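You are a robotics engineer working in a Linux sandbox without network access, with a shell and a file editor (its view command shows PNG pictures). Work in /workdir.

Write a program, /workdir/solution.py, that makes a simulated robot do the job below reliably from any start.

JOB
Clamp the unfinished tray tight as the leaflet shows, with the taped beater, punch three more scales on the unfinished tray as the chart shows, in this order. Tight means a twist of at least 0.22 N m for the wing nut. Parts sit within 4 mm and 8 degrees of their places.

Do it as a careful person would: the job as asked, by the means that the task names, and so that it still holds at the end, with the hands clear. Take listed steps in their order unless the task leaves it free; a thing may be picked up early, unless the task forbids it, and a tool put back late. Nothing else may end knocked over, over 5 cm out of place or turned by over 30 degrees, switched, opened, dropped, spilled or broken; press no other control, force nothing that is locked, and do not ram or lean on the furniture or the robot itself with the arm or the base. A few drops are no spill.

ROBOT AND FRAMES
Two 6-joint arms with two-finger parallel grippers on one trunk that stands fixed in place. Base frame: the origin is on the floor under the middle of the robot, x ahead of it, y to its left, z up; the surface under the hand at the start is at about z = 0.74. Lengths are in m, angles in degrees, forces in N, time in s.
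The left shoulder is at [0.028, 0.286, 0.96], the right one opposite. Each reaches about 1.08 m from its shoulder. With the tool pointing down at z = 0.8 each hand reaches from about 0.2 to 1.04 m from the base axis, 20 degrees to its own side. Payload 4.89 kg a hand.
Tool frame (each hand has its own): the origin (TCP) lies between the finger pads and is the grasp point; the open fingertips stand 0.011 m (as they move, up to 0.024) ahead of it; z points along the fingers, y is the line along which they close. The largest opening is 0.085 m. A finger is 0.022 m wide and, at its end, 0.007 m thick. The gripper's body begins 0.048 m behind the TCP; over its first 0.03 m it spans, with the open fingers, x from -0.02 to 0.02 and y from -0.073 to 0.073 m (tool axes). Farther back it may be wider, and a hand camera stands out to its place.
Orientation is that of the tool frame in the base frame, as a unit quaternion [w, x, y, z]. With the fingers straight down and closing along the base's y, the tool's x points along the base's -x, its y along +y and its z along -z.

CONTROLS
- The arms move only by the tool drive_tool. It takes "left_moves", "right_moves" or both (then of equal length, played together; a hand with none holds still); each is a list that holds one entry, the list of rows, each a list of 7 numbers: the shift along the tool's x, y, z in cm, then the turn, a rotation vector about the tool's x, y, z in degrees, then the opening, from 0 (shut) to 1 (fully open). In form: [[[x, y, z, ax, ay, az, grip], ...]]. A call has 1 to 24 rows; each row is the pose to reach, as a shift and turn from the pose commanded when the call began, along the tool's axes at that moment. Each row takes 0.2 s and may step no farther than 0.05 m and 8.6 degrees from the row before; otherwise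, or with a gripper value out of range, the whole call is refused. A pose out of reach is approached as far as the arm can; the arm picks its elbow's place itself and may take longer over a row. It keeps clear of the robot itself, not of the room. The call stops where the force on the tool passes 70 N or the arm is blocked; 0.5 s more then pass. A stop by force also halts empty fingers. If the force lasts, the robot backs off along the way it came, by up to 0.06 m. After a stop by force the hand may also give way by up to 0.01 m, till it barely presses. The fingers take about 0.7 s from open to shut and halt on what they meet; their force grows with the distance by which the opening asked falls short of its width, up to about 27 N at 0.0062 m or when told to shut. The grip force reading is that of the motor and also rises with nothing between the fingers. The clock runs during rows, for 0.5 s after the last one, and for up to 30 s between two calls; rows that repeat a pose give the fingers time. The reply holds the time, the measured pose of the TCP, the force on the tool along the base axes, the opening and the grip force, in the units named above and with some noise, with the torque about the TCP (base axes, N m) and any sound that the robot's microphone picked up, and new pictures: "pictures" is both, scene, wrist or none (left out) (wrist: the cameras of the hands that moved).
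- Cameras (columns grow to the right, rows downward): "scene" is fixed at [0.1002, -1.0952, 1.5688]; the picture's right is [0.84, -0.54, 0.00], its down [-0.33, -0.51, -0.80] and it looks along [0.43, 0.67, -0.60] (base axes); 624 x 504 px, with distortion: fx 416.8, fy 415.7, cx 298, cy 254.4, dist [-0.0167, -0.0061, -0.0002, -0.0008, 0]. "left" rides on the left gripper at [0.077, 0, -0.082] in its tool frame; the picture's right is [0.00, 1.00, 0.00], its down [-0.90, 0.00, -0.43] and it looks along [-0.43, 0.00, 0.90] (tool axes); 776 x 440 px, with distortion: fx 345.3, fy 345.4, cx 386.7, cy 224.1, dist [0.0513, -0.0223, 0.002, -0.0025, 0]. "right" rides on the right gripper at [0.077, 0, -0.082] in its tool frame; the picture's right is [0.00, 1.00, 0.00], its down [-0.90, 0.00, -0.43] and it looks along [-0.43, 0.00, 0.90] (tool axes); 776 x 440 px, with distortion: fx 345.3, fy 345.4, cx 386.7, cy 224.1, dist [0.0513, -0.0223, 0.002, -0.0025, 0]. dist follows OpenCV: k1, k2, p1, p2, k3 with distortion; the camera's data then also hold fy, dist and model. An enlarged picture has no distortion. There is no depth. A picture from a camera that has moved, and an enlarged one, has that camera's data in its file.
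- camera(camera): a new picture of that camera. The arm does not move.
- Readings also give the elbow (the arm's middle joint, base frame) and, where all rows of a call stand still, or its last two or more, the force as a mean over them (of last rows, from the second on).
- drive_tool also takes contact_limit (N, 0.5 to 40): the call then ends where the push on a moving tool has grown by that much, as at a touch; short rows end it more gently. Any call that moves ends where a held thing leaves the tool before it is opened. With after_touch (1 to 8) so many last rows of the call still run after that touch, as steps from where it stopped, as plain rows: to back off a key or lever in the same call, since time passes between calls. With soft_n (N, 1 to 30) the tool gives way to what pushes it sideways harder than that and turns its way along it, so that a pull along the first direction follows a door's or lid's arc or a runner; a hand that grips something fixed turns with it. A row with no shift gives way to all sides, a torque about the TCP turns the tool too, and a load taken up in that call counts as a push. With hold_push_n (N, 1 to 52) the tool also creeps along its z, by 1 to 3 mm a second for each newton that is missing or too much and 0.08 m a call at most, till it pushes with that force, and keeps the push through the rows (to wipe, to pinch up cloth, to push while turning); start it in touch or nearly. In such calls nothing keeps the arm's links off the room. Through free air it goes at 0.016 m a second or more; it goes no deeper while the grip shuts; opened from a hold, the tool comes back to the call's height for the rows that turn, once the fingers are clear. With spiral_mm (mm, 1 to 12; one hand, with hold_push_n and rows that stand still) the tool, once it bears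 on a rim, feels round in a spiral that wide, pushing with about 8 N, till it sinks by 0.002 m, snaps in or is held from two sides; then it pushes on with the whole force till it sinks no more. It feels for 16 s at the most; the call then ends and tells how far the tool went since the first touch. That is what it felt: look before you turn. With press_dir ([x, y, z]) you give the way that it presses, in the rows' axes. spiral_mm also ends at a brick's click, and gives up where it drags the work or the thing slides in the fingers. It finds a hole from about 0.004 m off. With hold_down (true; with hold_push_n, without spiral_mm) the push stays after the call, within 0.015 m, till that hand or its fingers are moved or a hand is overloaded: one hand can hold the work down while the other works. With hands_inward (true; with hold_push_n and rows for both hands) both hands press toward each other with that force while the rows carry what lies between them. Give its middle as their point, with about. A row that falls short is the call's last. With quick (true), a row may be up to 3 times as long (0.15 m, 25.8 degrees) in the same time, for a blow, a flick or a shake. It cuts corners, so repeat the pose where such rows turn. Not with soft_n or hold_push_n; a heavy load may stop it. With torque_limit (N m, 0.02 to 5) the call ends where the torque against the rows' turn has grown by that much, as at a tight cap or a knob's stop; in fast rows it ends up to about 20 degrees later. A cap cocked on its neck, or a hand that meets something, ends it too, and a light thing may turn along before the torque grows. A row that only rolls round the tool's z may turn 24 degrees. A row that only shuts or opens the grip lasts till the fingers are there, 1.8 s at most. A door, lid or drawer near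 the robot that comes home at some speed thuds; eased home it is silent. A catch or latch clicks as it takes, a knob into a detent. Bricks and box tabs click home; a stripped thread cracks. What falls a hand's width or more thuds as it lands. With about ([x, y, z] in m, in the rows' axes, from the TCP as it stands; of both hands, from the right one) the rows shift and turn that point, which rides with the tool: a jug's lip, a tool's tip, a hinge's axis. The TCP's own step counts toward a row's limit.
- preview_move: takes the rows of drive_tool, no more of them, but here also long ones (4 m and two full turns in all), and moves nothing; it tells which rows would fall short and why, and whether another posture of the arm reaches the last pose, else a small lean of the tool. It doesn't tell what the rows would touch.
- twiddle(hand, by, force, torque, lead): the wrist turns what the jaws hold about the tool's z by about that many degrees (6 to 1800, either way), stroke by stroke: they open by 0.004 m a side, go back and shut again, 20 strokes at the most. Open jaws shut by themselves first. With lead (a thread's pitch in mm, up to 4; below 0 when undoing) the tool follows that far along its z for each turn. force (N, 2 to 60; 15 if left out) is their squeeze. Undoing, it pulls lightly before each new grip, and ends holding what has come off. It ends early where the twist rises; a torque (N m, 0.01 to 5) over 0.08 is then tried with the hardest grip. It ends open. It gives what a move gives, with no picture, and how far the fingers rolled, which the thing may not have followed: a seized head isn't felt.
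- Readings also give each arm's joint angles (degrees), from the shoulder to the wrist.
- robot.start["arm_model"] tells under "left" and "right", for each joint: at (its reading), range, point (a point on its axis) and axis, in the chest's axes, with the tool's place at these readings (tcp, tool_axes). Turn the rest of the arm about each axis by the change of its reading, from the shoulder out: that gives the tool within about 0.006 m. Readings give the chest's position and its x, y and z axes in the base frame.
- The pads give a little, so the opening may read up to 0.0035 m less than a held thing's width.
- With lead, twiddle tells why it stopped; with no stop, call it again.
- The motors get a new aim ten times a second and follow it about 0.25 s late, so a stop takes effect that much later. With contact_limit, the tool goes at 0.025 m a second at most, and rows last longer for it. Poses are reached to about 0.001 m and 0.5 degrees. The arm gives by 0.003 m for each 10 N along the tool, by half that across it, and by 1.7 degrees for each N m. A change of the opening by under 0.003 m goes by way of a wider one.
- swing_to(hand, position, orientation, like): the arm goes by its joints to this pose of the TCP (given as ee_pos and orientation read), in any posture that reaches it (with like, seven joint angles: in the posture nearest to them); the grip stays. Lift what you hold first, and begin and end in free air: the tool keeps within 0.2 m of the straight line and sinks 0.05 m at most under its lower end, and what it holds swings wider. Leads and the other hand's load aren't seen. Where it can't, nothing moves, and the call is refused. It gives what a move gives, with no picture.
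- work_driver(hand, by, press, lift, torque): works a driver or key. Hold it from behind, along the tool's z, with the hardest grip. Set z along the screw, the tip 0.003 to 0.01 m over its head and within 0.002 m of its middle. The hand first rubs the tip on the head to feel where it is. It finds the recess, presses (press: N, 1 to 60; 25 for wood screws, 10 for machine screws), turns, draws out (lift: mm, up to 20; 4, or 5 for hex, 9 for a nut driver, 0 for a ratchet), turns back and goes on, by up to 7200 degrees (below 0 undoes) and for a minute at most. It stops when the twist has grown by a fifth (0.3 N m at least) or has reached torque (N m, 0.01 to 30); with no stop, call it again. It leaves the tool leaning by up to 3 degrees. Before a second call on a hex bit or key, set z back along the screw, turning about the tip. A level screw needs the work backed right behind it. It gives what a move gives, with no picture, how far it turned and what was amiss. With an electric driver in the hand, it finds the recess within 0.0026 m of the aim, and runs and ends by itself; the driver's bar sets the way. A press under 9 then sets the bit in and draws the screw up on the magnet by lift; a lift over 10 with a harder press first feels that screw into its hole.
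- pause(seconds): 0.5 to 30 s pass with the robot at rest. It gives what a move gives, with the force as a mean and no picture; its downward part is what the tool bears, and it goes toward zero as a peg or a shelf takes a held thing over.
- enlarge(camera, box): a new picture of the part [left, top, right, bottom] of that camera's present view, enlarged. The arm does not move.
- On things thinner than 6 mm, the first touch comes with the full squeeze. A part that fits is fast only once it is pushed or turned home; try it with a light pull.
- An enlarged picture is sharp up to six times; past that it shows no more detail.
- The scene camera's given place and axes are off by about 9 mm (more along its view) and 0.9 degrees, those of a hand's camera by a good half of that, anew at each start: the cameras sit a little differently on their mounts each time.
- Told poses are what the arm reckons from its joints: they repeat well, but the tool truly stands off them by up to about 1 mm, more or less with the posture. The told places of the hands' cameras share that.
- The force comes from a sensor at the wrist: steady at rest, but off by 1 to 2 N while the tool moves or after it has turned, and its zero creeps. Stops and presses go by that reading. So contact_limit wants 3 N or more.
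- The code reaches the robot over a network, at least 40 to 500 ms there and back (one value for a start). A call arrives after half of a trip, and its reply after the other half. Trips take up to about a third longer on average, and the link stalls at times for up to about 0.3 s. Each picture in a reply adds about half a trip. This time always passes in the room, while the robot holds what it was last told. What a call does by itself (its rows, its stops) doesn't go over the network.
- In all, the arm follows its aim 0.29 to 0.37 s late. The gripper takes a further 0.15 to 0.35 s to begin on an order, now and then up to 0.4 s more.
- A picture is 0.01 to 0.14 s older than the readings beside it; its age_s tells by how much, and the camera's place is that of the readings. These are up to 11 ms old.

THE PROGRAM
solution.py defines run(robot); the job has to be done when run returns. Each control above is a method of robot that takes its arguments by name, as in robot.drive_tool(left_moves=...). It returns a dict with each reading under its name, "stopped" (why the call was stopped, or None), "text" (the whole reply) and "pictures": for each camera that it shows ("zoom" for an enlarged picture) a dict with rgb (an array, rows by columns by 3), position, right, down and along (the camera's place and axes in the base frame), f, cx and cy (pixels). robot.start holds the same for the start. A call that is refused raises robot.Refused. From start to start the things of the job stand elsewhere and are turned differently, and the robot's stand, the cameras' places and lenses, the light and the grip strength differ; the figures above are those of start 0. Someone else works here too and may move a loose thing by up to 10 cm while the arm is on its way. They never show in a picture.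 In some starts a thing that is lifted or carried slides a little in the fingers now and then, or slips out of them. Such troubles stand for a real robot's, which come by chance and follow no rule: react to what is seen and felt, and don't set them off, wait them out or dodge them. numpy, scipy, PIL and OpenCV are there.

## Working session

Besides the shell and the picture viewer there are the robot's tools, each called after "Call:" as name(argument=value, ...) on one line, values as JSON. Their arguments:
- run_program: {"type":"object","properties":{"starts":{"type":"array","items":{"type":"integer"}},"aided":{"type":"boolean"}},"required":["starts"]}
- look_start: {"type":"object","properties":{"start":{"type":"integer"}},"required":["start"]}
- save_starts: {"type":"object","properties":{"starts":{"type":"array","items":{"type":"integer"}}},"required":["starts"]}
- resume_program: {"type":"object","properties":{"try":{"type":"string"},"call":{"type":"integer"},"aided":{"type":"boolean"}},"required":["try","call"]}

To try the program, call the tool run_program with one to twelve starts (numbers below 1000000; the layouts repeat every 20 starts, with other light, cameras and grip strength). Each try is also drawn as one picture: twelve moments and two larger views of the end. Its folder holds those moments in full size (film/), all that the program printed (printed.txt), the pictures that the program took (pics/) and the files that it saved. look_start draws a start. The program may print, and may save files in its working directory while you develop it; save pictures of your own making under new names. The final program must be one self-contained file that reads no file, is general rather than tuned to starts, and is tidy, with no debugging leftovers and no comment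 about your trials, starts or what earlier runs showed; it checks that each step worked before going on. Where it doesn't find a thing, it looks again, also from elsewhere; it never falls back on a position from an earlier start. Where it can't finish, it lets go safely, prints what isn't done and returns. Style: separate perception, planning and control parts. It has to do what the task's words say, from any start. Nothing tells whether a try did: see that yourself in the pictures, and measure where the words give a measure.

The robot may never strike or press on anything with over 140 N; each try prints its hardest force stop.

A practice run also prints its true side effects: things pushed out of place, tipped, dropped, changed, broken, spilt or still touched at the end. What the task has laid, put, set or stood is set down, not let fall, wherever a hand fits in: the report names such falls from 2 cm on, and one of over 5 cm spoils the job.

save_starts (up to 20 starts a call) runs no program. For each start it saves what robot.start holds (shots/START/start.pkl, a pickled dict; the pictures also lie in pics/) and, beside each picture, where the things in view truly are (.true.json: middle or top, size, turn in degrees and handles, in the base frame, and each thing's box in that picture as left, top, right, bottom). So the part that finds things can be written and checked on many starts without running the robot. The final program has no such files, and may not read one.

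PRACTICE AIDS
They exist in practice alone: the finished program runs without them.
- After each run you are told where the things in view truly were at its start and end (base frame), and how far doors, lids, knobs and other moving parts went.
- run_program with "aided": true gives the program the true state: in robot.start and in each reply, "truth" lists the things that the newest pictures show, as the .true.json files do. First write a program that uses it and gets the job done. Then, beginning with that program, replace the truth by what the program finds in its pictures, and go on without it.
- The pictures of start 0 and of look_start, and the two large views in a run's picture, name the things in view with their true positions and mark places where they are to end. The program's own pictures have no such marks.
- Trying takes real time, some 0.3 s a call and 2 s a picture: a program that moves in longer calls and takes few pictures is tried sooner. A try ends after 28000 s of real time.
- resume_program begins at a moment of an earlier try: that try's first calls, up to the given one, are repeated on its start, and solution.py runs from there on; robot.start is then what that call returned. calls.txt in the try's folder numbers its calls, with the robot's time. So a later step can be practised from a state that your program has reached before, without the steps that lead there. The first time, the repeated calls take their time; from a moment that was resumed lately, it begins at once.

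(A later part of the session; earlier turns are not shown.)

```bash
cd /workdir; cat src/b2_shapes.py src/b6_cuts.py src/d3_punch.py
```

```text
# ---- What the things look like --------------------------------------------------------


def lathe(*profile, count=24):
    return np.vstack([ring(radius, z, count) for radius, z in profile])


def nut_wing(side):
    edge = [(7, 15), (10, 5.3), (18.8, 8.5), (20.5, 10.8), (23, 22), (22, 25), (19.9, 26.5), (13.9, 26.5),
            (11.6, 25)]
    return np.array([(side * x, y, z) for x, z in edge for y in (-2.8, 2.8)]) / 1000


def beater_length(*sections):
    """A length of the beater, from its cross-sections (x, half width, half height)."""
    corners = [(1, 0.62), (0.78, 1)]
    return np.array([(x, sy * a * half_y, BEATER_TOP / 2 + sz * b * half_z) for x, half_y, half_z in sections
                     for a, b in corners for sy in (-1, 1) for sz in (-1, 1)])


STOPS = [moved(turn(Z, angle), box((0.094, 0.110), (-0.008, 0.008), (BOARD_TOP, BOARD_TOP + 0.016)))
         for angle in (45, 135, 225, 315)]
BOLTS = [place + lathe((0.0075, 0), (0.007, 0.001))
         for place in box((-0.0853, 0.0853), (-0.1908, 0.1908), (BOARD_TOP,))]
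TAPE = beater_length((-0.132, 0.0238, 0.0153), (-0.040, 0.0238, 0.0153))
RINGS = [on_tray(ring(radius, 0, 60)) for radius in (0.066, 0.070, 0.074, 0.078, 0.1426, 0.1452, 0.1478)]
FIELD = [scale_arc(slot_pose(row, index), 7)
         for row, (first, last) in enumerate(FIELD_SPANS) for index in range(first, last + 1)]

SHAPES = {
    "board": Shape([(stop, "brass") for stop in STOPS] + [(bolt, "steel") for bolt in BOLTS]),
    "stud": Shape([(lathe((0.004, -0.034), (0.004, -0.0008), (0.0032, 0)), "steel")], spacing=0.0007),
    "hole": Shape(curves=[(ring(0.0077, BLOCK_TOP, 48), "edge")]),
    "pad": Shape([(lathe((PAD_OUTER, 0), (PAD_OUTER, 0.0125), (0.090, PAD_TOP), count=72), "red")],
                 [(ring(PAD_INNER, PAD_TOP, 48), "edge")], spacing=0.005),
    "tray": Shape([(lathe((TRAY_RADIUS, 0.0405), (0.1595, TRAY_TOP), count=120), "brass")], spacing=0.006),
    "rings": Shape(curves=[(line, "line") for line in RINGS]),
    "chasing": Shape(curves=[(line, "line") for line in RINGS + FIELD]),
    "strap": Shape([(box(*[(-half, half) for half in STRAP_HALF], (0, STRAP_TOP)), "steel")],
                   [(ring(0.005, STRAP_TOP, 32), "edge")], shiny_bar=True),
    "nut": Shape([(lathe((0.0105, 0), (0.0105, 0.0015), (0.0077, 0.0152)), "brass"),
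                  (nut_wing(1), "brass"), (nut_wing(-1), "brass")], spacing=0.0012),
    "tape": Shape([(TAPE, "blue")]),
    "beater": Shape([(TAPE, "blue"),
                     (beater_length((-0.179, 0.008, 0.007), (-0.173, 0.017, 0.012), (-0.158, 0.0225, 0.0145),
                                    (0.145, 0.0235, 0.015), (0.171, 0.017, 0.012), (0.179, 0.008, 0.007)),
                      "dull")], spacing=0.004),
    "punch": Shape([(lathe((SLEEVE_RADIUS, 0.025), (SLEEVE_RADIUS, 0.064)), "orange"),
                    (lathe((0.0052, 0.064), (0.0052, 0.091), (0.006, PUNCH_LENGTH)), "edge")], spacing=0.001),
    "standing punch": Shape([(lathe((SLEEVE_RADIUS, 0.037), (SLEEVE_RADIUS, 0.060)), "orange")],
                            spacing=0.001),
}

UPRIGHT = np.eye(4)
RESTS = {
    "strap": [UPRIGHT, shift(0, STRAP_TOP / 2, STRAP_HALF[1]) @ turn(X, 90)],
    "nut": [UPRIGHT, shift(0, 0.012, 0.0105) @ turn(X, 108)],
    "beater": [UPRIGHT, shift(0, BEATER_TOP / 2, BEATER_HALF[1]) @ turn(X, 90)],
    "punch": [shift(0, 0, SLEEVE_RADIUS) @ turn(Y, 90)],
    "standing punch": [shift(0, 0, HOLE_FLOOR)],
}
ROUND = ("pad", "tray", "standing punch")


# ---- The tools at work, and their cuts -------------------------------------------------


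def tie_to_tray(view, tray):
    """Shift a view so that the chasing shows exactly where the tray is believed to be."""
    offsets = lattice(((-0.005, 0.005), (-0.005, 0.005), (0, 0)), (21, 21, 1))
    pixels = view.project(moved(tray, np.vstack(FIELD + RINGS)) + offsets[:, None])
    lines = line_map(view, view.on_level([np.array(view.rgb.shape[1::-1]) / 2], tray[2, 3] + tray_height(0))[0])
    hits = sample(lines, pixels).sum(1) / (sample(view.clear, pixels).sum(1) + 30)
    rough = shift(offsets[hits.argmax()]) @ tray
    seen = fit(SHAPES["chasing"], rough, [view], (0.0012, 0.0008), np.array([0.003, 0.003, 0, 0, 0, 0]))
    view.pose = tray @ inverse(seen) @ view.pose


def locate_beater(pose, view):
    """The held beater's pose, by its tape, however a blow has turned it."""
    starts = [view.tool @ shift(slide, 0, 0) @ turn(Y, pitch) @ inverse(view.tool) @ pose
              for pitch in (0, -12, 12, -25, 25) for slide in (0, -0.015)]
    fits = [fit(SHAPES["tape"], start, [view], COARSE + FINE, BETWEEN_PADS, view.tool) for start in starts]
    return max(fits, key=lambda pose: likeness(SHAPES["tape"], pose, [view]))


def locate_punch(pose, view, slot):
    """How well the punch that stands near a slot fits the other hand's view, and its pose."""
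    pose = raised(pose, slot[2, 3] - pose[2, 3])
    starts = [shift(slide * slot[:3, 0]) @ pose for slide in (0, -0.005, 0.005)]
    freedom = np.array([0.006, 0.0015, 0, 0.02, 0.15, 0])
    fits = [fit(SHAPES["punch"], start, [view], (0.005, 0.003, *FINE), freedom, slot) for start in starts]
    return best((likeness(SHAPES["punch"], pose, [view]), pose) for pose in fits)


def cut_width(view, slot):
    """The width of the bright arc near a slot, taken at its flanks; zero if there is none."""
    def profiles(centres, angles, offsets):
        arcs = (SCALE_RADIUS + offsets)[:, None] * heading(angles)[:, None]
        points = moved(slot, centres[:, None, None] + arcs)
        return sample(grey, view.project(points.reshape(len(centres), -1, 3))).reshape(points.shape[:3])

    grey = view.rgb.mean(2)
    centres = lattice(((-0.003, 0.003), (-0.003, 0.003), (0, 0)), (41, 41, 1))
    levels = profiles(centres, np.linspace(-75, 75, 31), np.array([-9, -2, 0, 2, 9]) / 1e4)
    ridges = np.median(levels[..., 1:4].mean(2) - levels[..., ::4].max(2), axis=1)
    if ridges.max() < 8:
        return 0.0
    offsets = np.linspace(-0.001, 0.001, 41)
    levels = profiles(centres[[ridges.argmax()]], np.r_[-74.0:-39:2, 40:75:2], offsets)[0]
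    levels -= np.percentile(levels, 15, axis=1, keepdims=True)
    return float(np.median((levels > levels.max(1, keepdims=True) / 2).mean(1)) * np.ptp(offsets))


# ---- Punching the scales ---------------------------------------------------------------

ROWS = (1, 2, 3)
PUNCH_GRASP = Grasp(hand_pose(0.060 * Z, 0, 55) @ shift(0, 0, -0.012), 0.0122, 0.034)
FREE_SIDE = -45
STRIKING_SPOT, BUTT_SPOT = 0.08, -0.12
SWING = np.array([0.294, 0.147, 0, 0.147]) - 0.082
FIRST_BLOWS, MOST_BLOWS = 3, 9


def beater_over(slot, spot):
    """The level beater, across the left hand and a little away from it, with this spot on the punch."""
    return slot @ turn(Z, 90) @ shift(-spot, -0.006, PUNCH_LENGTH)


def lookout(slot):
    """Where the right hand's camera sees the punch past the beater, between the left hand's fingers."""
    return slot @ hand_pose((0.115, 0.06, 0.153), 90)


class Punching:
    """The chart's steps. The left hand stands the punch on the tray, the right one swings the beater."""

    def __init__(self, worker):
        self.worker, self.bench, self.left, self.right = worker, worker.bench, worker.left, worker.right
        self.tray, self.punch, self.beater = map(self.bench.one, ("tray", "punch", "beater"))
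        self.waiting = self.bench.board @ hand_pose((0.03, -0.45, 0.10), -20)
        self.first_holds, self.blows = {}, 0

    def take_beater(self):
        hand, beater = self.right, self.beater
        for _ in range(3):
            if beater.lost:
                self.worker.search(hand, beater)
            if not beater.handled:
                beater.home = beater.pose
            plan = plan_transfer(self.worker.scene(hand), hand.arm, beater, [self.waiting @ DOWN])
            if plan:
                self.worker.take(hand, beater, plan[0])
                self.first_holds[hand] = hand.hold
                return self.worker.travel(hand, self.waiting)
            self.worker.lay_aside(beater, [self.bench])
        raise Trouble("the beater cannot be taken by its middle")

    def lay_beater(self, spots):
        hand = self.right
        grasp = Grasp(inverse(hand.hold), hand.width, hand.width + 0.010)
        for spot in spots + aside_goals([self.bench], self.beater, True):
            if lane_room(self.worker.scene(hand), hand.arm, grasp, spot, self.beater) > 0.002:
                return self.worker.put(hand, spot, grasp.opening)
        raise Trouble("there is no room to lay the beater down")

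    def lay_beater_back(self):
        self.lay_beater(spots_near(self.bench, self.beater, self.beater.home))

    def twist_punch(self, yaw):
        """Turn the punch in its block, pinched at its head, till its round side faces this way."""
        hand, change = self.left, wrap(yaw - yaw_of(self.punch.pose))
        if abs(change) > 8:
            flat = 45 * round((-30 - change / 2 - yaw_of(self.punch.pose)) / 45)
            self.worker.seize(hand, self.punch, Grasp(hand_pose(0.098 * Z, flat), 0.011, 0.03))
            hand.move(hand.pose @ turn(Z, -change))
            self.worker.release(hand, 0.03)

    def take_punch(self):
        hand = self.left
        self.twist_punch(FREE_SIDE)
        self.worker.take(hand, self.punch, PUNCH_GRASP)
        self.first_holds[hand] = hand.hold
        hand.move(raised(hand.pose, 0.05), step=0.012)

    def stand_punch_back(self):
        self.worker.put(self.left, self.punch.home @ turn(Z, FREE_SIDE), PUNCH_GRASP.opening)

    def house_punch(self):
        """One try at having the punch stand in its block, wherever it has got to."""
        home = self.punch.home
        if self.punch.lost:
            self.worker.inspect(self.right, self.punch, home @ turn(Z, FREE_SIDE))
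        return self.worker.bring(self.punch, any_yaw(home, 45), 0.005, 30, (self.left, self.right))

    def take_tools(self):
        if not self.left.load:
            self.worker.persist(self.house_punch)
        if not self.right.load:
            self.take_beater()
        if not self.left.load:
            self.take_punch()

    def put_tools_down(self):
        """Put both tools back; failing that, set them down where there is room."""
        if self.left.load and self.right.load:
            with contextlib.suppress(Trouble):
                self.worker.travel(self.right, self.waiting)
        for hand, put_back in ((self.left, self.stand_punch_back), (self.right, self.lay_beater_back)):
            with contextlib.suppress(Trouble):
                if hand.load:
                    put_back()
            self.worker.free_hands((hand,))

    def punch_stands(self, slot, distance):
        """Look past the beater whether the punch stands upright and this near to a slot."""
        hand = self.right
        if not is_near(hand.pose, lookout(slot), 0.005, 2):
            hand.move(lookout(slot))
        view = hand.view(place_of(slot) + 0.045 * Z, 0.05)
        view.hide(self.beater.pose, [self.beater.skin], 0.002)
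        tie_to_tray(view, self.tray.pose)
        score, pose = locate_punch(self.punch.pose, view, slot)
        if score < 0.0:
            raise Trouble("the punch is not where the fingers should hold it")
        self.punch.pose, self.left.hold = pose, inverse(self.left.pose) @ pose
        if not is_near(inverse(self.left.hold), inverse(self.first_holds[self.left]), 0.010, 12):
            raise Trouble("the punch has slid in the fingers")
        return is_near(pose, slot, distance, 3)

    def stand_punch(self, slot):
        """Stand the punch upright on a slot, lightly pressed on, and see that it is truly there."""
        hand = self.left
        for height in (0.014, 0.004, 0.004, 0.004, 0.004):
            standing = slot @ inverse(hand.hold)
            hand.move(raised(hand.pose, 0.004), raised(standing, height), step=0.012)
            hand.settle()
            if not hand.follow([raised(standing, z) for z in np.arange(height, -0.008, -0.0011)], contact_limit=3.0):
                raise Trouble("the punch does not meet the tray")
            hand.follow([raised(hand.pose, -0.001)])
            if self.punch_stands(slot, 0.0007):
                return
        raise Trouble("the punch does not come to stand on its place")

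    def press_beater(self, slot, spot):
        """Level the beater between the fingers by easing this spot of it onto the punch."""
        hand = self.right
        press = beater_over(slot, spot) @ inverse(self.first_holds[hand])
        above = raised(press, 0.12)
        hand.move(raised(hand.pose, above[2, 3] - hand.pose[2, 3]), above, press, press, raised(press, 0.04))

    def grip_is_good(self):
        """Whether the beater still lies level, and deep enough between the fingers, to take a blow."""
        hand = self.right
        self.worker.look_at_load(hand)
        first, now = inverse(self.first_holds[hand]), inverse(hand.hold)
        return is_near(first, now, 0.02, 14) and now[2, 3] - first[2, 3] < 0.008

    def renew_grip(self, slot):
        """Lay the beater down and take it anew, if it has slid."""
        if not self.grip_is_good():
            self.lay_beater([])
            self.take_beater()
            self.worker.travel(self.right, lookout(slot))
            if not self.grip_is_good():
                raise Trouble("the beater slides in the fingers")

    def strike(self, slot):
        """One blow. It knocks the beater's head up between the fingers, so its butt is pressed back after."""
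        hand = self.right
        contact = beater_over(slot, STRIKING_SPOT) @ inverse(hand.hold)
        swing = [raised(contact, height) @ turn(Y, -150 * height) for height in SWING]
        hand.move(raised(hand.pose, 0.03), swing[0])
        hand.settle()
        self.left.check_load()
        if hand.follow(swing[1:], quick=True):
            raise Trouble("the blow was stopped")
        self.blows += 1
        self.left.check_load()
        self.press_beater(slot, BUTT_SPOT)
        hand.move(lookout(slot))

    def is_cut(self, slot, neighbour):
        """Lift the punch and look whether the cut is as wide as that of the finished scale beside it.

        A reflection in the tray can hide the cuts, so it may take a look from another side.
        """
        hand = self.left
        for aside in (0, 0.035, -0.035):
            hand.move(slot @ shift(0, aside, 0.03) @ inverse(hand.hold), step=0.015)
            view = hand.view((place_of(slot) + place_of(neighbour)) / 2, 0.014)
            tie_to_tray(view, self.tray.pose)
            if cut_width(view, slot) > 0.72 * max(cut_width(view, neighbour), 0.00075):
                return True
        return False

    def cut_scale(self, slot, neighbour):
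        """Strike a few blows and look; again if the cut is faint."""
        self.take_tools()
        self.worker.travel(self.left, raised(slot, 0.03) @ inverse(self.left.hold))
        self.worker.travel(self.right, lookout(slot))
        while self.blows < FIRST_BLOWS or not self.is_cut(slot, neighbour):
            if self.blows >= MOST_BLOWS:
                print("A cut still looks faint after many blows.")
                break
            for blow in range(max(FIRST_BLOWS - self.blows, 2)):
                self.renew_grip(slot)
                if blow == 0 or not self.punch_stands(slot, 0.001):
                    self.stand_punch(slot)
                self.strike(slot)
        return True

    def punch_scale(self, row):
        """Add a scale at the clockwise end of a row."""
        last, self.blows = FIELD_SPANS[row][0], 0
        slots = [self.tray.pose @ slot_pose(row, index) for index in (last - 1, last)]
        self.worker.persist(self.cut_scale, *slots, recover=self.put_tools_down)

    def tools_are_home(self):
        if not self.house_punch():
            return False
        self.twist_punch(yaw_of(self.punch.home))
        return self.worker.bring(self.beater, spots_near(self.bench, self.beater, self.beater.home), 0.012, 10)

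    def put_tools_back(self):
        self.put_tools_down()
        self.worker.persist(self.tools_are_home)
```

```bash
cd /workdir; cat src/d0_hand.py src/d1_skills.py src/d9_job.py
```

```text
# ======================================================================================
# Control
# ======================================================================================


class Trouble(Exception):
    """A step did not go as it should; it may be tried again."""


class Hand:
    """One arm, with its gripper and its camera."""

    def __init__(self, robot, side, readings):
        self.robot, self.side, self.readings = robot, side, readings
        self.arm = Arm(side, robot.start)
        self.opening = FULL_OPENING
        self.mount = self.wood = None
        self.load = self.hold = self.held_width = None

    def reading(self, name):
        return np.array(self.readings[f"{self.side}_{name}"], float)

    @property
    def pose(self):
        pose = shift(self.reading("ee_pos"))
        pose[:3, :3] = Rotation.from_quat(np.roll(self.reading("orientation"), -1)).as_matrix()
        return pose

    @property
    def width(self):
        return float(self.reading("width"))

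    def drive(self, changes, openings=None, **options):
        """One call through these changes of the present pose. Tells whether something stopped it."""
        rows = [[float(value) for value in (*100 * place_of(change), *turn_of(change), opening / FULL_OPENING)]
                for change, opening in zip(changes, openings or itertools.repeat(self.opening))]
        try:
            self.readings.update(self.robot.drive_tool(**{f"{self.side}_moves": [rows]}, **options))
        except self.robot.Refused as refusal:
            raise Trouble(f"a move was refused: {refusal}") from refusal
        if self.load:
            self.check_load()
        return bool(self.readings["stopped"])

    def check_load(self):
        thing = self.load
        thing.pose = self.pose @ self.hold
        if "left the tool" in (self.readings["stopped"] or ""):
            self.readings.update(self.robot.pause(seconds=1.0), stopped="slip")
        if self.width < 0.0012:
            self.forget_load(lost=True)
            raise Trouble(f"the {thing.kind} slipped out of the fingers")
        if self.width < self.held_width - 0.005:
            self.held_width = self.width
            raise Trouble(f"the {thing.kind} has turned in the fingers")

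    def follow(self, poses, **options):
        for first in range(0, len(poses), 22):
            if first and not is_near(self.pose, poses[first - 1], 0.012, 4):
                raise Trouble(f"the {self.side} hand fell short on its way")
            here = inverse(self.pose)
            if self.drive([here @ pose for pose in poses[first:first + 22]], **options):
                return True
        return False

    def move(self, *way, step=0.04):
        """Go through free air by these way points."""
        centre = place_of(self.hold) if self.load else 0 * Z
        step = min(step, 0.03) if self.load else step
        poses = []
        for start, goal in zip((self.pose, *way), way):
            poses += self.arm.glide(start, goal, step, centre)
        if self.follow(poses + [way[-1]]):
            raise Trouble(f"the {self.side} hand was stopped on its way")
        if not is_near(self.pose, way[-1], 0.01, 4):
            raise Trouble(f"the {self.side} hand fell short of its goal")

    def touch(self, goal, force=5.0, step=0.0025):
        """Feel the way to the goal. Tells whether the tool met something."""
        return self.follow(self.arm.glide(self.pose, goal, step) + [goal], contact_limit=force)

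    def settle(self):
        self.drive([np.eye(4)])

    def grip(self, opening):
        self.opening = opening
        self.settle()

    def take_load(self, thing, hold):
        self.load, self.hold, self.held_width = thing, hold, self.width
        thing.held = thing.handled = True

    def forget_load(self, lost=False):
        self.load.held, self.load.lost, self.load = False, lost, None

    def view(self, point=None, radius=None):
        """A picture from this hand's camera: all of it, or enlarged to this radius round a point."""
        if point is None:
            picture = self.robot.camera(camera=self.side)["pictures"][self.side]
        else:
            whole = self.robot.start["pictures"][self.side]
            size = np.array(whole["rgb"].shape[1::-1])
            x, y, depth = moved(inverse(self.pose @ CAMERA @ self.mount), point)
            half = size * np.clip(whole["f"] * radius / depth / size[1], 1 / 12, 1 / 2)
            middle = np.clip(whole["f"] * np.array([x, y]) / depth + (whole["cx"], whole["cy"]), half, size - half)
            corners = [int(value) for value in (*middle - half, *middle + half)]
            picture = self.robot.enlarge(camera=self.side, box=corners)["pictures"]["zoom"]
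        return View(picture, self.reading("ee_pos"), self.width, self.mount, self.wood)


# ---- Looking and carrying --------------------------------------------------------------

SURVEY = {"left": [((0.50, 0.10, 1.13), 0, -15), ((0.55, 0.12, 1.13), -85, -15)],
          "right": [((0.42, -0.66, 1.13), 0, -20), ((0.62, -0.68, 1.14), 0, -12), ((0.58, -0.62, 1.14), -90, -8),
                    ((0.58, -0.52, 1.14), 90, -15), ((0.56, -0.20, 1.14), 90, 0), ((0.42, -0.12, 1.14), 0, -25),
                    ((0.56, -0.10, 1.14), -80, -8), ((0.56, -0.10, 1.14), 0, -5)]}
REST = {"left": hand_pose((0.36, 0.56, 1.12)), "right": hand_pose((0.45, -0.66, 1.10))}
SURE = 0.45
HOVER = 0.055


class Worker:
    """Both hands at the bench, with the skills to find, take and set down loose things."""

    def __init__(self, robot):
        readings = dict(robot.start)
        self.left, self.right = Hand(robot, "left", readings), Hand(robot, "right", readings)
        self.bench = None

    def survey(self):
        """Look over the whole table, calibrate both cameras on its grain, and find all the things."""
        views = {}
        self.right.move(hand_pose(*SURVEY["right"][0]))
        for hand in (self.left, self.right):
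            views[hand.side] = []
            for viewpoint in SURVEY[hand.side]:
                hand.move(hand_pose(*viewpoint))
                views[hand.side].append(hand.view())
            if hand is self.left:
                hand.move(REST["left"])
        mounts, agreeing = calibrate(views)
        if agreeing < 200:
            raise Trouble("the views of the table do not agree")
        for hand in (self.left, self.right):
            hand.mount, hand.wood = mounts[hand.side], wood_tint(views[hand.side])
            for view in views[hand.side]:
                view.wood = hand.wood
        self.bench = read_bench(views["left"] + views["right"])
        if self.bench is None:
            raise Trouble("the clamping board is not in view")

    def measure_studs(self):
        """See each stud from two sides: that gives its place, and the camera's error close to the hand."""
        hand, sightings = self.right, []
        for stud in self.bench.studs:
            outward = bearing(place_of(stud) - hand.arm.base)
            sightings.append([])
            for yaw in sorted((outward - 100, outward + 70), key=lambda a: abs(a - hand.arm.attitude(hand.pose)[2])):
                self.travel(hand, hand_pose(place_of(stud) + 0.06 * Z, yaw, -8))
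                sightings[-1].append(hand.view(place_of(stud) - 0.015 * Z, 0.035))
        self.bench.studs, hand.mount = locate_studs(self.bench.studs, sightings, hand.mount)
        first, second = map(place_of, self.bench.studs)
        self.bench.board = shift((first + second) / 2 - STUD_TOP * Z) @ turn(Z, bearing(first - second) - 90)

    def other(self, hand):
        return self.left if hand is self.right else self.right

    def scene(self, hand, parking=False):
        """The bench with the other arm, which is out of the way unless it is loaded or this one parks."""
        other = self.other(hand)
        pose = other.pose if other.load or parking else REST[other.side]
        return self.bench.with_arm(arm_bulk(other.arm, pose, other.load))

    def route(self, hand, goal):
        if hand.load:
            balls, centre = loaded_balls(hand.load, hand.hold, hand.width), place_of(hand.hold)
        else:
            balls, centre = hand_balls(max(hand.opening, hand.width)), 0 * Z
        return plan_route(self.scene(hand, goal is REST[hand.side]), hand.arm, hand.pose, goal, balls, centre)

    def travel(self, hand, goal):
        """Go to the goal by a clear route. The other hand gets out of the way first, if it is empty."""
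        if not self.other(hand).load and goal is not REST[hand.side]:
            self.park(self.other(hand))
        way = self.route(hand, goal)
        if way is None:
            raise Trouble(f"there is no clear way for the {hand.side} hand")
        hand.move(*way[:-1])
        if not is_near(way[-2], goal, 0.001, 1):
            hand.move(goal, step=0.025)

    def park(self, hand):
        if not is_near(hand.pose, REST[hand.side], 0.02, 5):
            self.travel(hand, REST[hand.side])

    def look_round(self, hand, point, distance, radius, yaws):
        """Views of a place from each of these sides, as far as the hand gets there."""
        if hand.load:
            raise Trouble(f"the {hand.side} hand is not empty")
        views, balls = [], hand_balls(FULL_OPENING)
        hand.opening = FULL_OPENING
        for yaw in yaws:
            for pose in viewpoints(point, distance, yaw):
                if room_at(self.bench, hand.arm, pose, balls, sink=0.015) > TRAVEL_ROOM and self.route(hand, pose):
                    self.travel(hand, pose)
                    views.append(hand.view(point, radius))
                    break
        return views

    def inspect(self, hand, thing, guess):
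        """Look from two sides whether a thing lies about here, and take in its exact pose if so."""
        size = max(BULKS[thing.kind])
        views = self.look_round(hand, middle_of(thing.kind, guess), 0.24 + size, size + 0.025, (-60, 30))
        score, pose = examine(self.bench, thing, guess, views)
        thing.lost = score < SURE
        if not thing.lost:
            thing.pose = pose

    def search(self, hand, thing):
        """Find a thing that is not where it was: near that place first, then all over the table."""
        size = max(BULKS[thing.kind])
        for place in search_places(self.bench, thing):
            views = self.look_round(hand, place, 0.40, 0.25, (80, 0, -80))
            region = place[:2] - size - 0.2, place[:2] + size + 0.2
            for _, pose in candidates(self.bench, thing, views, region)[:3]:
                self.inspect(hand, thing, pose)
                if not thing.lost:
                    return
        raise Trouble(f"the {thing.kind} is nowhere to be seen")

    def confirm(self, hand, thing):
        """Look from where the hand is that a thing lies as believed, and take in its exact pose."""
        view = hand.view(thing.middle(), max(BULKS[thing.kind]) + 0.025)
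        score, pose = recheck(thing.kind, thing.pose, view)
        if score < SURE:
            thing.lost = True
            raise Trouble(f"the {thing.kind} is no longer where it was")
        thing.pose = pose

    def seize(self, hand, thing, grasp):
        """Go to a thing, see that it is still there, and shut the fingers on it."""
        if hand.load:
            raise Trouble(f"the {hand.side} hand is not empty")
        planned = thing.pose
        hand.opening = max(grasp.opening, 0.05) if thing.kind == "strap" and not grasp.cost else grasp.opening
        self.travel(hand, backed(planned @ grasp.pose, HOVER))
        self.confirm(hand, thing)
        goal = thing.pose @ grasp.pose
        if not is_near(planned @ grasp.pose, goal, 0.014 if thing.kind == "beater" else 0.006, 10):
            raise Trouble(f"the {thing.kind} lies otherwise than planned for")
        hand.opening = grasp.opening
        hand.move(backed(goal, 0.025), step=0.02)
        if hand.touch(goal, 8.0, 0.004) and not is_near(hand.pose, goal, 0.003, 5):
            thing.lost = True
            raise Trouble(f"the fingers met something on their way to the {thing.kind}")
        hand.grip(0)
        if not max(0.0012, grasp.width - grasp.give) < hand.width < grasp.width + 0.005:
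            thing.lost = True
            hand.grip(grasp.opening)
            raise Trouble(f"the fingers did not close on the {thing.kind} as they should")
        hand.take_load(thing, inverse(hand.pose) @ thing.pose)

    def take(self, hand, thing, grasp):
        self.seize(hand, thing, grasp)
        if thing.kind in SMALL and tilt_of(hand.pose) < 175 and not thing.is_standing():
            hand.move(backed(hand.pose, HOVER), step=0.02)

    def look_at_load(self, hand):
        thing = hand.load
        view = hand.view(thing.middle(), max(BULKS[thing.kind]) + 0.02)
        thing.pose = refit_held(thing.kind, thing.pose, view)
        hand.hold = inverse(hand.pose) @ thing.pose

    def lower(self, hand, goal):
        """Lower the held thing till it is borne. A small one that stops early feels for its way."""
        thing = hand.load
        for feel in (False, True) if thing.kind in SMALL else (False,):
            if feel:
                hand.drive([np.eye(4)] * 2, hold_push_n=5, spiral_mm=5, press_dir=list(-hand.pose[2, :3]))
            hand.touch(raised(hand.pose, goal[2, 3] - thing.pose[2, 3] - 0.008))
            if thing.pose[2, 3] < goal[2, 3] + 0.005:
                return
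        raise Trouble(f"the {thing.kind} does not go down into its place")

    def put(self, hand, goal, opening):
        """Carry the held thing over the goal, set it down, let go, and look at it."""
        thing = hand.load
        above = raised(goal, entry_height(self.bench, thing, goal))
        self.travel(hand, raised(above, 0.012) @ inverse(hand.hold))
        if thing.kind not in ("tray", "punch"):
            self.look_at_load(hand)
        hand.move(above @ inverse(hand.hold), step=0.01)
        self.lower(hand, goal)
        self.release(hand, opening)
        thing.pose = goal
        if thing.kind == "tray":
            self.inspect(hand, thing, goal)
        else:
            self.confirm(hand, thing)

    def release(self, hand, opening):
        hand.forget_load()
        hand.grip(opening)
        hand.move(backed(hand.pose, HOVER), step=0.02)

    def transfer(self, hands, thing, goals, makeshift=False):
        """Set a thing at one of the goals with the first of these hands that can. Tells whether one could."""
        for hand in hands:
            plan = plan_transfer(self.scene(hand), hand.arm, thing, goals, makeshift)
            if plan:
                grasp, goal = plan
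                self.take(hand, thing, grasp)
                self.put(hand, goal, grasp.opening)
                return True
        return False

    def lay_aside(self, thing, benches):
        for upright in (False,) if thing.kind == "punch" else (True, False):
            if self.transfer((self.right, self.left), thing, aside_goals(benches, thing, upright), makeshift=True):
                return
        raise Trouble(f"there is no way to take the {thing.kind}")

    def bring(self, thing, goals, distance, angle, hands=None):
        """One try at having a thing lie at one of its goals; it is laid aside first if it lies badly."""
        if thing.lost:
            self.search(self.right, thing)
        if not any(is_near(thing.pose, goal, distance, angle) for goal in goals):
            if not self.transfer(hands or (self.right,), thing, goals):
                self.lay_aside(thing, [self.bench])
        return not thing.lost and any(is_near(thing.pose, goal, distance, angle) for goal in goals)

    def let_go(self, hand):
        """Leave the hand empty and in free air; what it holds is laid down on a free part of the table."""
        if hand.load:
            thing = hand.load
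            droop = 0.6 * max(BULKS[thing.kind])
            for goal in dumping_poses(self.bench, thing, hand.pose):
                if hand.arm.slack(goal) > 0 and self.route(hand, raised(goal, droop + 0.05)):
                    with contextlib.suppress(Trouble):
                        self.travel(hand, raised(goal, droop + 0.05))
                    break
        if hand.load:
            hand.touch(raised(hand.pose, TABLE - hand.pose[2, 3]), 8.0)
            hand.forget_load(lost=True)
        if hand.opening == 0:
            hand.grip(min(hand.width + 0.014, FULL_OPENING))
        if hand.pose[2, 3] < TABLE + 0.2:
            hand.move(backed(hand.pose, HOVER), step=0.02)

    def free_hands(self, hands=None):
        for hand in hands or (self.right, self.left):
            with contextlib.suppress(Trouble):
                self.let_go(hand)

    def stand_back(self):
        """End with both hands empty and clear of the work."""
        if self.bench:
            self.free_hands()
            for hand in (self.right, self.left):
                with contextlib.suppress(Trouble):
                    self.park(hand)

    def persist(self, step, *arguments, tries=8, recover=None):
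        """Try a step till it tells that it is done; after trouble, free the hands first."""
        for _ in range(tries):
            try:
                if step(*arguments):
                    return
            except Trouble as trouble:
                print(f"Trying again: {trouble}.")
                (recover or self.free_hands)()
        raise Trouble("it did not work in several tries")


# ---- The job ---------------------------------------------------------------------------

STEPS = ("lay the pad", "lay the tray", "lay the straps", "start the wing nuts", "tighten the wing nuts",
         "punch the first scale", "punch the second scale", "punch the third scale", "put the tools back")


def look_over(worker):
    worker.survey()
    for thing in worker.bench.things:
        if thing.lost:
            worker.search(worker.right, thing)
    worker.measure_studs()
    return True


def actions(worker):
    """What is done for each of the steps."""
    clamping, punching = Clamping(worker), Punching(worker)
    return [clamping.lay_pad, clamping.lay_tray, clamping.lay_straps, clamping.start_nuts, clamping.tighten_nuts,
            *(functools.partial(punching.punch_scale, row) for row in ROWS), punching.put_tools_back]


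def run(robot):
    worker, undone = Worker(robot), list(STEPS)
    try:
        worker.persist(look_over, worker, tries=3)
        for action in actions(worker):
            action()
            undone.pop(0)
    except Trouble as trouble:
        print(f"Giving up: {trouble}.")
    finally:
        worker.stand_back()
        print(f"Not done: {', '.join(undone)}." if undone else "The tray is clamped and three scales are punched.")
```

```bash
cd /workdir; cat src/a0_geometry.py src/b5_read.py dev/lib.py dev/log.py dev/ed.py
```

```text
"""Clamp the tray as the leaflet shows, then punch three scales as the chart shows.

The file has four parts: geometry and the sizes of the things, perception (pictures to poses),
planning (grasps and routes that keep clear of the room), and control (hands, skills, the job).
Lengths are in m and angles in degrees; a pose is a 4 x 4 matrix in the base frame.
"""
import contextlib
import copy
import functools
import itertools
from collections import namedtuple

import cv2
import numpy as np
from scipy.ndimage import map_coordinates, minimum_filter1d
from scipy.optimize import least_squares
from scipy.spatial.distance import cdist
from scipy.spatial.transform import Rotation

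# ======================================================================================
# Geometry
# ======================================================================================

X, Y, Z = np.eye(3)
DOWN = np.diag([-1.0, 1.0, -1.0, 1.0])


def unit(v):
    return v / np.maximum(np.linalg.norm(v, axis=-1, keepdims=True), 1e-12)


def wrap(angle, period=360.0):
    return (angle + period / 2) % period - period / 2


def heading(angle):
    """The level unit vector(s) at this angle from the x axis."""
    a = np.radians(angle)
    return np.stack([np.cos(a), np.sin(a), np.zeros_like(a)], -1)


def bearing(v):
    return float(np.degrees(np.arctan2(v[1], v[0])))


def shift(*offset):
    pose = np.eye(4)
    pose[:3, 3] = np.hstack(offset)
    return pose


def turn(axis, angle):
    pose = np.eye(4)
    pose[:3, :3] = cv2.Rodrigues(np.asarray(axis, float) * np.radians(angle))[0]
    return pose


def screw(motion):
    """The pose that six numbers stand for: a shift, and a rotation vector in radians."""
    return shift(motion[:3]) @ turn(motion[3:], np.degrees(1.0))


def inverse(pose):
    return np.linalg.inv(pose)


def moved(pose, points):
    return np.asarray(points, float) @ pose[:3, :3].T + pose[:3, 3]


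def place_of(pose):
    return pose[:3, 3].copy()


def yaw_of(pose):
    return bearing(pose[:3, 0])


def tilt_of(pose):
    return float(np.degrees(np.arccos(np.clip(pose[2, 2], -1, 1))))


def turn_of(pose):
    return Rotation.from_matrix(pose[:3, :3]).as_rotvec(degrees=True)


def apart(a, b):
    """Distance and angle between two poses."""
    return np.linalg.norm(a[:3, 3] - b[:3, 3]), np.linalg.norm(turn_of(inverse(a) @ b))


def is_near(a, b, distance, angle):
    gap, twist = apart(a, b)
    return gap <= distance and twist <= angle


def level_gap(a, b):
    return float(np.hypot(a[0] - b[0], a[1] - b[1]))


def raised(pose, height):
    return shift(0, 0, height) @ pose


def hand_pose(place, yaw=0.0, lean=0.0):
    """A tool pose with the fingers down, then leant so that they point toward the yaw."""
    return shift(place) @ turn(Z, yaw) @ turn(Y, -lean) @ DOWN


# ---- Reading the bench ----------------------------------------------------------------

COUNTS = {"tray": 1, "pad": 1, "beater": 1, "strap": 2, "nut": 2}
COARSE, FINE = (0.012, 0.006, 0.003), (0.0015, 0.001)


def best(fits):
    """The best of these pairs of a score and a pose."""
    return max(fits, key=lambda entry: entry[0])


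def candidates(bench, thing, views, region):
    """Where in this region a thing may lie: on the table, on the board, or on a round thing."""
    feet = ring(0.06, 0, 6)[:, :2] if thing.kind in ROUND else [0]

    def ground(xy):
        return np.max([bench.ground(xy + foot, (thing,)) for foot in feet], 0)

    found = find(thing.kind, views, region, ground, lambda points: bench.vacant(points, (thing,)))
    return [entry for entry in found if entry[0] > 0.12]


def read_bench(views):
    """The bench as the survey shows it. A thing that does not show is marked as lost."""
    boards, punches = find("board", views), find("standing punch", views)
    if not boards or not punches or boards[0][0] < 0.35:
        return None
    board, grid = boards[0][1], Grid(*BENCH, 0.005)
    top, hidden = map_table(views, grid)
    bench = Bench(shift(place_of(board)) @ turn(Z, wrap(yaw_of(board), 180)), grid, top)
    bench.block = shift(punches[0][1][:2, 3], TABLE) @ turn(Z, yaw_of(bench.board))
    bench.things.append(Thing("punch", raised(bench.block, HOLE_FLOOR)))
    for kind, count in COUNTS.items():
        if kind == "strap":
            bench.note_tall_things(hidden)
        least = 0.15 if kind == "tray" else 0.3
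        poses = [pose for score, pose in find(kind, views, vacant=bench.vacant) if score > least]
        for k in range(count):
            thing = Thing(kind, poses[k] if k < len(poses) else board)
            thing.lost = k >= len(poses)
            if kind == "tray":
                thing.pose = fit_tray(thing.pose, best_views(views, kind, thing.pose, 3))[1]
            bench.things.append(thing)
    return bench


def locate_studs(studs, sightings, mount, far=0.47):
    """The studs' places, and the mount turned about a far point so that the near views agree too."""
    terms, offsets = [], []
    for k, (stud, views) in enumerate(zip(studs, sightings)):
        for view in views:
            seen = fit(SHAPES["stud"], stud, [view], (0.003, 0.0015, 0.0008), np.array([0.003, 0.003, 0, 0, 0, 0]))
            terms.append(np.c_[np.eye(2, 4, 2 * k), view.tool[:2, :2]])
            offsets.append((seen - stud)[:2, 3])
    *errors, bias = np.linalg.lstsq(np.vstack(terms), np.hstack(offsets), rcond=None)[0].reshape(3, 2)
    nudge = np.cross(Z, bias @ CAMERA[:2, :3]) / (far - sightings[0][0].depth(place_of(studs[0])))
    return ([shift(error, 0) @ stud for error, stud in zip(errors, studs)],
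            mount @ screw(np.r_[far * Z, nudge]) @ shift(-far * Z))


def refit(kind, pose, views, freedom=LEVEL):
    """A thing's exact pose near the believed one, and how well it fits there."""
    if kind == "tray":
        return fit_tray(pose, views, freedom)
    if kind == "punch" and tilt_of(pose) < 20:
        kind, freedom = "standing punch", LEVEL
    pose = fit(SHAPES[kind], pose, views, COARSE + FINE, freedom * NO_SPIN if kind in ROUND else freedom)
    return likeness(SHAPES[kind], pose, views), pose


def recheck(kind, pose, view):
    """The same from a hand that is about to grasp. One that leans far sees too flatly to measure anew."""
    if kind == "tray":
        return 1.6 * settle_tray(pose, [view])[0], pose
    score, seen = refit(kind, pose, [view])
    return score, pose if tilt_of(view.tool) < 135 and is_near(seen, pose, 0.005, 10) else seen


def examine(bench, thing, guess, views):
    """From close views, how a thing lies at a guessed place: level in one of its ways, or leaning."""
    middle, size = middle_of(thing.kind, guess)[:2], max(BULKS[thing.kind]) + 0.04
    if not views:
        return 0.0, guess
    starts = [guess] + [pose for _, pose in candidates(bench, thing, views, (middle - size, middle + size))[:1]]
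    level = best(refit(thing.kind, start, views) for start in starts)
    leaning = refit(thing.kind, fit(SHAPES[thing.kind], level[1], views, (size / 5, size / 8), FREE), views, FREE)
    return leaning if leaning[0] > level[0] + 0.03 and not is_near(level[1], leaning[1], 0.002, 3) else level


def refit_held(kind, pose, view):
    """A held thing's pose. It can slide along the pads and turn between them; a wide one also sags."""
    if kind == "beater":
        return locate_beater(pose, view)
    shape = SHAPES[kind]
    sag = np.array([0, 0, 0, 0.05 * (kind == "pad"), 0, 0])
    slid = fit(shape, pose, [view], COARSE + FINE, BETWEEN_PADS + sag, view.tool)
    kept = fit(shape, pose, [view], FINE, np.array([0.001, 0.001, 0, 0, 0, 0]))
    return slid if likeness(shape, slid, [view]) > likeness(shape, kept, [view]) + 0.05 else kept


def wing_pose(pose, view):
    """The pose of a nut on its stud, however its wings stand, and how well it fits."""
    spin = np.array([0.001, 0.001, 0, 0, 0, 0.5])
    return best(refit("nut", pose @ turn(Z, yaw), [view], spin) for yaw in range(0, 180, 30))


import glob,pickle,time,sys,os
import numpy as np
np.set_printoptions(precision=4,suppress=True,linewidth=170)
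for _f in sorted(glob.glob('/workdir/src/*.py')): exec(compile(open(_f).read(),_f,'exec'))
S37=[20,21,22,23,26,29,30,31,32,33,35,38]
def raw37(s): return pickle.load(open(f'/workdir/runs/037_start{s}/o.pkl','rb'))
def load37(s):
    d=raw37(s); m=pickle.load(open(f'/workdir/runs/037_start{s}/mount.pkl','rb'))
    return {n:View(p,p['tool'][:3,3],p['width'],m['left' if n in('l0','l1') else 'right']) for n,p in d.items() if n!='truth'},d
def u8(a,lo=0,hi=255):
    a=np.clip((np.asarray(a,float)-lo)/(hi-lo)*255,0,255).astype(np.uint8); return np.ascontiguousarray(np.dstack([a]*3) if a.ndim==2 else a)
def mont(ims,cols,name='a',W=1600,labels=None):
    w=W//cols; h=int(max(i.shape[0]/i.shape[1] for i in ims)*w); out=[]
    for k,i in enumerate(ims):
        i=cv2.resize(u8(i),(w,int(w*i.shape[0]/i.shape[1])),interpolation=cv2.INTER_AREA if i.shape[1]>w else cv2.INTER_LINEAR); o=np.zeros((h,w,3),np.uint8); o[:len(i)]=i[:h]
        if labels: cv2.putText(o,str(labels[k]),(3,14),0,.45,(0,255,0),1)
        out.append(o)
    while len(out)%cols: out.append(out[0]*0)
    cv2.imwrite(f'/workdir/view/{name}.png',np.vstack([np.hstack(out[i:i+cols]) for i in range(0,len(out),cols)])[...,::-1])
def dots(im,px,c=(0,255,0),r=1):
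    for p in np.reshape(px,(-1,2)):
        if abs(p).max()<5000: cv2.circle(im,(int(p[0]*16),int(p[1]*16)),int(r*16),c,-1,cv2.LINE_AA,4)
    return im
def load37(s):
    d=raw37(s); m=pickle.load(open(f'/workdir/runs/037_start{s}/mount.pkl','rb'))
    V={n:View(p,p['tool'][:3,3],p['width'],m['left' if n in('l0','l1') else 'right']) for n,p in d.items() if n!='truth'}
    w=wood_tint([V[f'r{i}'] for i in range(8)]); wl=wood_tint([V['l0'],V['l1']])
    for n,v in V.items(): v.wood=wl if n in('l0','l1') else w
    return V,d
def tpose(t): return shift(t['centre'][:2],t['foot_top_z'][0])@turn(Z,t['yaw'])
def draw(v,shape,pose,im=None,c=(0,255,0),r=1,crop=None):
    im=u8(v.rgb*(.6+.4*v.clear[...,None])) if im is None else im; P=[]
    for cue,p,n in shape.outline(pose,v): P.append(v.project(moved(pose,p))); dots(im,P[-1],c,r)
    if crop and P:
        P=np.vstack(P); m=(P.min(0)+P.max(0))/2; h=int(np.ptp(P,axis=0).max()*crop); im=cv2.getRectSubPix(im,(h,h),tuple(map(float,m)))
    return im
import json
def true_bench(s):
    th={}
    for c in ['scene','left','right']:
        for t in json.load(open(f'/workdir/shots/{s}/pics/000_{c}.true.json'))['things']: th[(t['name'],str(t.get('centre')))]=t
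    T=[t for t in th.values() if t['name'].split()[-1] in BULKS]
    P=[t for t in T if 'punch' in t['name']]
    if not P: return None,None
    P=P[0]['centre']; B=shift(P[0]-.184,P[1]-.16,TABLE); g=Grid(*BENCH,.005); x,y=g.xy[...,0],g.xy[...,1]
    b=Bench(B,g,(x>B[0,3]-.2)&(x<B[0,3]+.58)&(y<B[1,3]+.34)); b.block=shift(P[:2],TABLE); b.things=[Thing(t['name'].split()[-1],tpose(t)) for t in T]
    b.note_tall_things((x>B[0,3]+.58)|((x>B[0,3]+.36)&(abs(y-B[1,3])<.22)))
    return b,pickle.load(open(f'/workdir/shots/{s}/start.pkl','rb'))
def runviews(run,s):
    d=pickle.load(open(f'/workdir/runs/{run:03d}_start{s}/views.pkl','rb')); out={}
    for n,e in d.items():
        p=dict(e['pic']); p['rgb']=cv2.imdecode(p['rgb'],1); v=View(p,*e['args']); v.truth=e['truth']; v.things=e['things']; v.side=e['side']; v.extra=e.get('extra'); out[n]=v
    return out
def vtruth(v,kind,near=None):
    c=[t for t in v.truth if kind in t['name']]; near=place_of(v.tool) if near is None else near
    return min(c,key=lambda t:np.linalg.norm(t['centre']-near))

# ================= DEV ONLY =================
import pickle, time, traceback
np.set_printoptions(precision=4,suppress=True,linewidth=200)
D=dict(n=0,views={},truth=[],log=[],W=None)
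def log(*a,show=False):
    t=D['W'].right.readings['time_s'] if D['W'] else 0
    s=f'{t:6.1f} '+' '.join(str(x) for x in a); D['log'].append(s)
    if show: print(s)
def ps(T): return f'({T[0,3]*1000:.1f},{T[1,3]*1000:.1f},{T[2,3]*1000:.1f} y{yaw_of(T):.1f} t{tilt_of(T):.1f})'
def terr(th):
    c=[t for t in D['truth'] if th.kind in t['name']]
    if not c: return 'no truth'
    t=min(c,key=lambda t:np.linalg.norm(t['centre']-th.middle()))
    return f"err{((th.middle()-t['centre'])*1000).round(1)} yaw{wrap(yaw_of(th.pose)-t['yaw'],180 if th.kind in('nut','strap') else 360):.1f} tilt {tilt_of(th.pose):.1f}/{t['tilt']}"
class Spy:
    def __init__(s,r): s.r=r; s.start=r.start; s.Refused=r.Refused
    def __getattr__(s,n):
        def f(**k):
            if D.get('over'): raise Abort('time')
            D['n']+=1; o=getattr(s.r,n)(**k)
            if o.get('time_s',0)>D.get('cap',1500): D['over']=1
            if n in('camera','enlarge'): D['truth']=o.get('truth') or []; D['pic']=list(o['pictures'].values())[0]
            ex=[l for l in o['text'].split('\n') if l.startswith('heard')]
            if o.get('stopped') or ex: log('   call',D['n'],[x for x in k if 'moves' not in x],(o['stopped'] or '')[:110],ex or '')
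            return o
        return f
def patch(cls,name,after=None,before=None):
    f=getattr(cls,name)
    def g(*a,**k):
        if before: before(*a,**k)
        r=None
        try: r=f(*a,**k); return r
        except Trouble as e: r='!'+str(e); raise
        finally:
            if after: after(r,*a,**k)
    setattr(cls,name,g)
def keep(v,h,*a,**k):
    p=dict(D['pic']); p['rgb']=cv2.imencode('.png',np.asarray(p['rgb'],np.uint8))[1]
    D['views'][D['n']]=dict(pic=p,args=(h.reading('ee_pos'),h.width,h.mount,h.wood),side=h.side,truth=D['truth'],things=[(t.kind,t.pose) for t in D['W'].bench.things] if D['W'].bench else [])
patch(Worker,'__init__',lambda r,w,*a:D.update(W=w))
patch(Hand,'view',keep)
patch(Worker,'survey',lambda r,w:log('survey',r,*[f'{t.kind}{"LOST" if t.lost else ps(t.pose)}' for t in w.bench.things],'fronts',(np.percentile(w.bench.fronts,[0,100])-w.bench.board[0,3]).round(3)))
patch(Worker,'measure_studs',lambda r,w:log('studs',r,*map(ps,w.bench.studs),ps(w.bench.board)))
patch(Worker,'confirm',lambda r,w,h,t:log(' confirm',D['n'],t.kind,f'{D.get("score",0):.2f}',ps(t.pose),terr(t),r or ''))
patch(Worker,'look_at_load',lambda r,w,h:log(' load',D['n'],h.load.kind,'slid',(1000*(h.hold-D['hold'])[:3,3]).round(1),f'{apart(h.hold,D["hold"])[1]:.1f}',terr(h.load)),lambda w,h:D.update(hold=h.hold))
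patch(Worker,'seize',lambda r,w,h,t,g:log('take',D['n'],t.kind,ps(h.pose),'w',h.width,'cost',g.cost,r or ''))
patch(Worker,'put',lambda r,w,h,g,*a:log('put',D['n'],ps(g),r or ''))
patch(Worker,'search',lambda r,w,h,t:log('search',D['n'],t.kind,ps(t.pose),terr(t),r or ''))
patch(Hand,'touch',lambda r,h,g,*a,**k:log('  touch',r,'left',(1000*(h.pose-g)[:3,3]).round(1),'F',h.reading('ft_force')))
patch(Clamping,'reach_nut',lambda r,c,n,*a:log(' nut',D['n'],r,terr(n)))
patch(Clamping,'run_down',lambda r,c,n,s:log('run_down',D['n'],r,f'{(n.pose[2,3]-s[2,3])*1000:.1f}'))
patch(Clamping,'tighten',lambda r,c,n,s,m:log('tighten',D['n'],r,m,'|',*D.pop('tq',[])))
def _dr(r,h,ch,*a,**k):
    if h.opening==.028 and len(ch)>2: D.setdefault('tq',[]).append(f"{yaw_of(h.pose):.0f}:{h.reading('ft_torque')[2]:.2f}")
    elif k.get('torque_limit'): log('  roll',f'{yaw_of(h.pose):.1f}','w',h.width,'F',h.reading('ft_force'),'T',h.reading('ft_torque'))
patch(Hand,'drive',_dr)
_refit=recheck
def recheck(*a,**k):
    r=_refit(*a,**k); D['score']=r[0]; return r
_run=run
def run(robot):
    t0=time.process_time()
    try: (globals().get('experiment') or _run)(Spy(robot))
    except Abort: log('ABORT',show=True)
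    except Exception as e: log('EXC',traceback.format_exc()); print('EXC',traceback.extract_tb(e.__traceback__)[-1].name,repr(e)[:150])
    log('end calls',D['n'],f'cpu {time.process_time()-t0:.0f}',show=True)
    open('log.txt','w').write('\n'.join(D['log'])+'\n'); pickle.dump(D['views'],open('views.pkl','wb')); pickle.dump(D['states'],open('states.pkl','wb'))
patch(Worker,'inspect',lambda r,w,h,t,g:log(' inspect',D['n'],t.kind,f'{D.get("score",0):.2f}','LOST' if t.lost else ps(t.pose),terr(t),r or ''))
_examine=examine
def examine(*a,**k):
    r=_examine(*a,**k); D['score']=r[0]; return r
import builtins,collections
D['said']=collections.Counter(); D['states']={}
class Abort(BaseException): pass
def print(*a):
    s=' '.join(map(str,a))
    if s.startswith('Trying'):
        log(s); D['said'][s]+=1; s=f"{D['W'].right.readings['time_s']:.0f} {s[14:]}"
    builtins.print(s)
    if max(D['said'].values(),default=0)>=D.get('repeat',3) and 'slipped' not in D['said'].most_common(1)[0][0]: D['said'].clear(); raise Abort(s)
def checkpoint(name):
    w=D['W']; b=dict(w.bench.__dict__); b['things']=[dict(kind=t.kind,home=t.home,pose=t.pose,held=t.held,lost=t.lost) for t in w.bench.things]; b.pop('grid'); b['inland']=b['inland']>0
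    D['states'][name]=dict(n=D['n'],bench=b,hands={h.side:dict(opening=h.opening,mount=h.mount,wood=h.wood,hold=h.hold,held_width=h.held_width,load=h.load and h.load.kind) for h in(w.left,w.right)})
    log('== checkpoint',name,D['n'])
for _n in('lay_tray','start_nuts','tighten_nuts'): patch(Clamping,_n,lambda r,c,_n=_n:checkpoint(_n))
_lp=locate_punch
def locate_punch(pose,view,slot):
    r=_lp(pose,view,slot); t=Thing('punch',r[1]); L=D['W'].left
    D['views'][D['n']]['extra']=dict(holder=L.pose,width=L.width,slot=slot)
    log(' punch',D['n'],f'{r[0]:.2f}','off',(1000*(inverse(slot)@r[1])[:3,3]).round(1),'moved',(1000*(r[1]-pose)[:3,3]@slot[:3,:3]).round(1),'tie',(1000*(view.pose-view.tool@CAMERA@D['W'].right.mount)[:2,3]).round(1),terr(t),'F',L.reading('ft_force'))
    return r
_cw=cut_width
def cut_width(v,s):
    r=_cw(v,s); log(' cut',D['n'],f'{r*1000:.2f}'); D['views'][D['n']].setdefault('extra',dict(cut=s)); return r
patch(Punching,'strike',lambda r,p,s:log('strike',D['n'],r or ''))
patch(Punching,'take_tools',lambda r,p:checkpoint('tools%d'%D['n']))
def sub(f,a,b,n=1):
    import glob
    p=glob.glob(f'/workdir/src/{f}*')[0]; s=open(p).read()
    assert s.count(a)>=1,('missing',f,a[:60]); assert n!=1 or s.count(a)==1,('many',f,a[:60])
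    open(p,'w').write(s.replace(a,b))
def between(f,a,b,new):
    import glob
    p=glob.glob(f'/workdir/src/{f}*')[0]; s=open(p).read(); i=s.index(a); j=s.index(b,i+1) if b else len(s)
    open(p,'w').write(s[:i]+new+s[j:])
```

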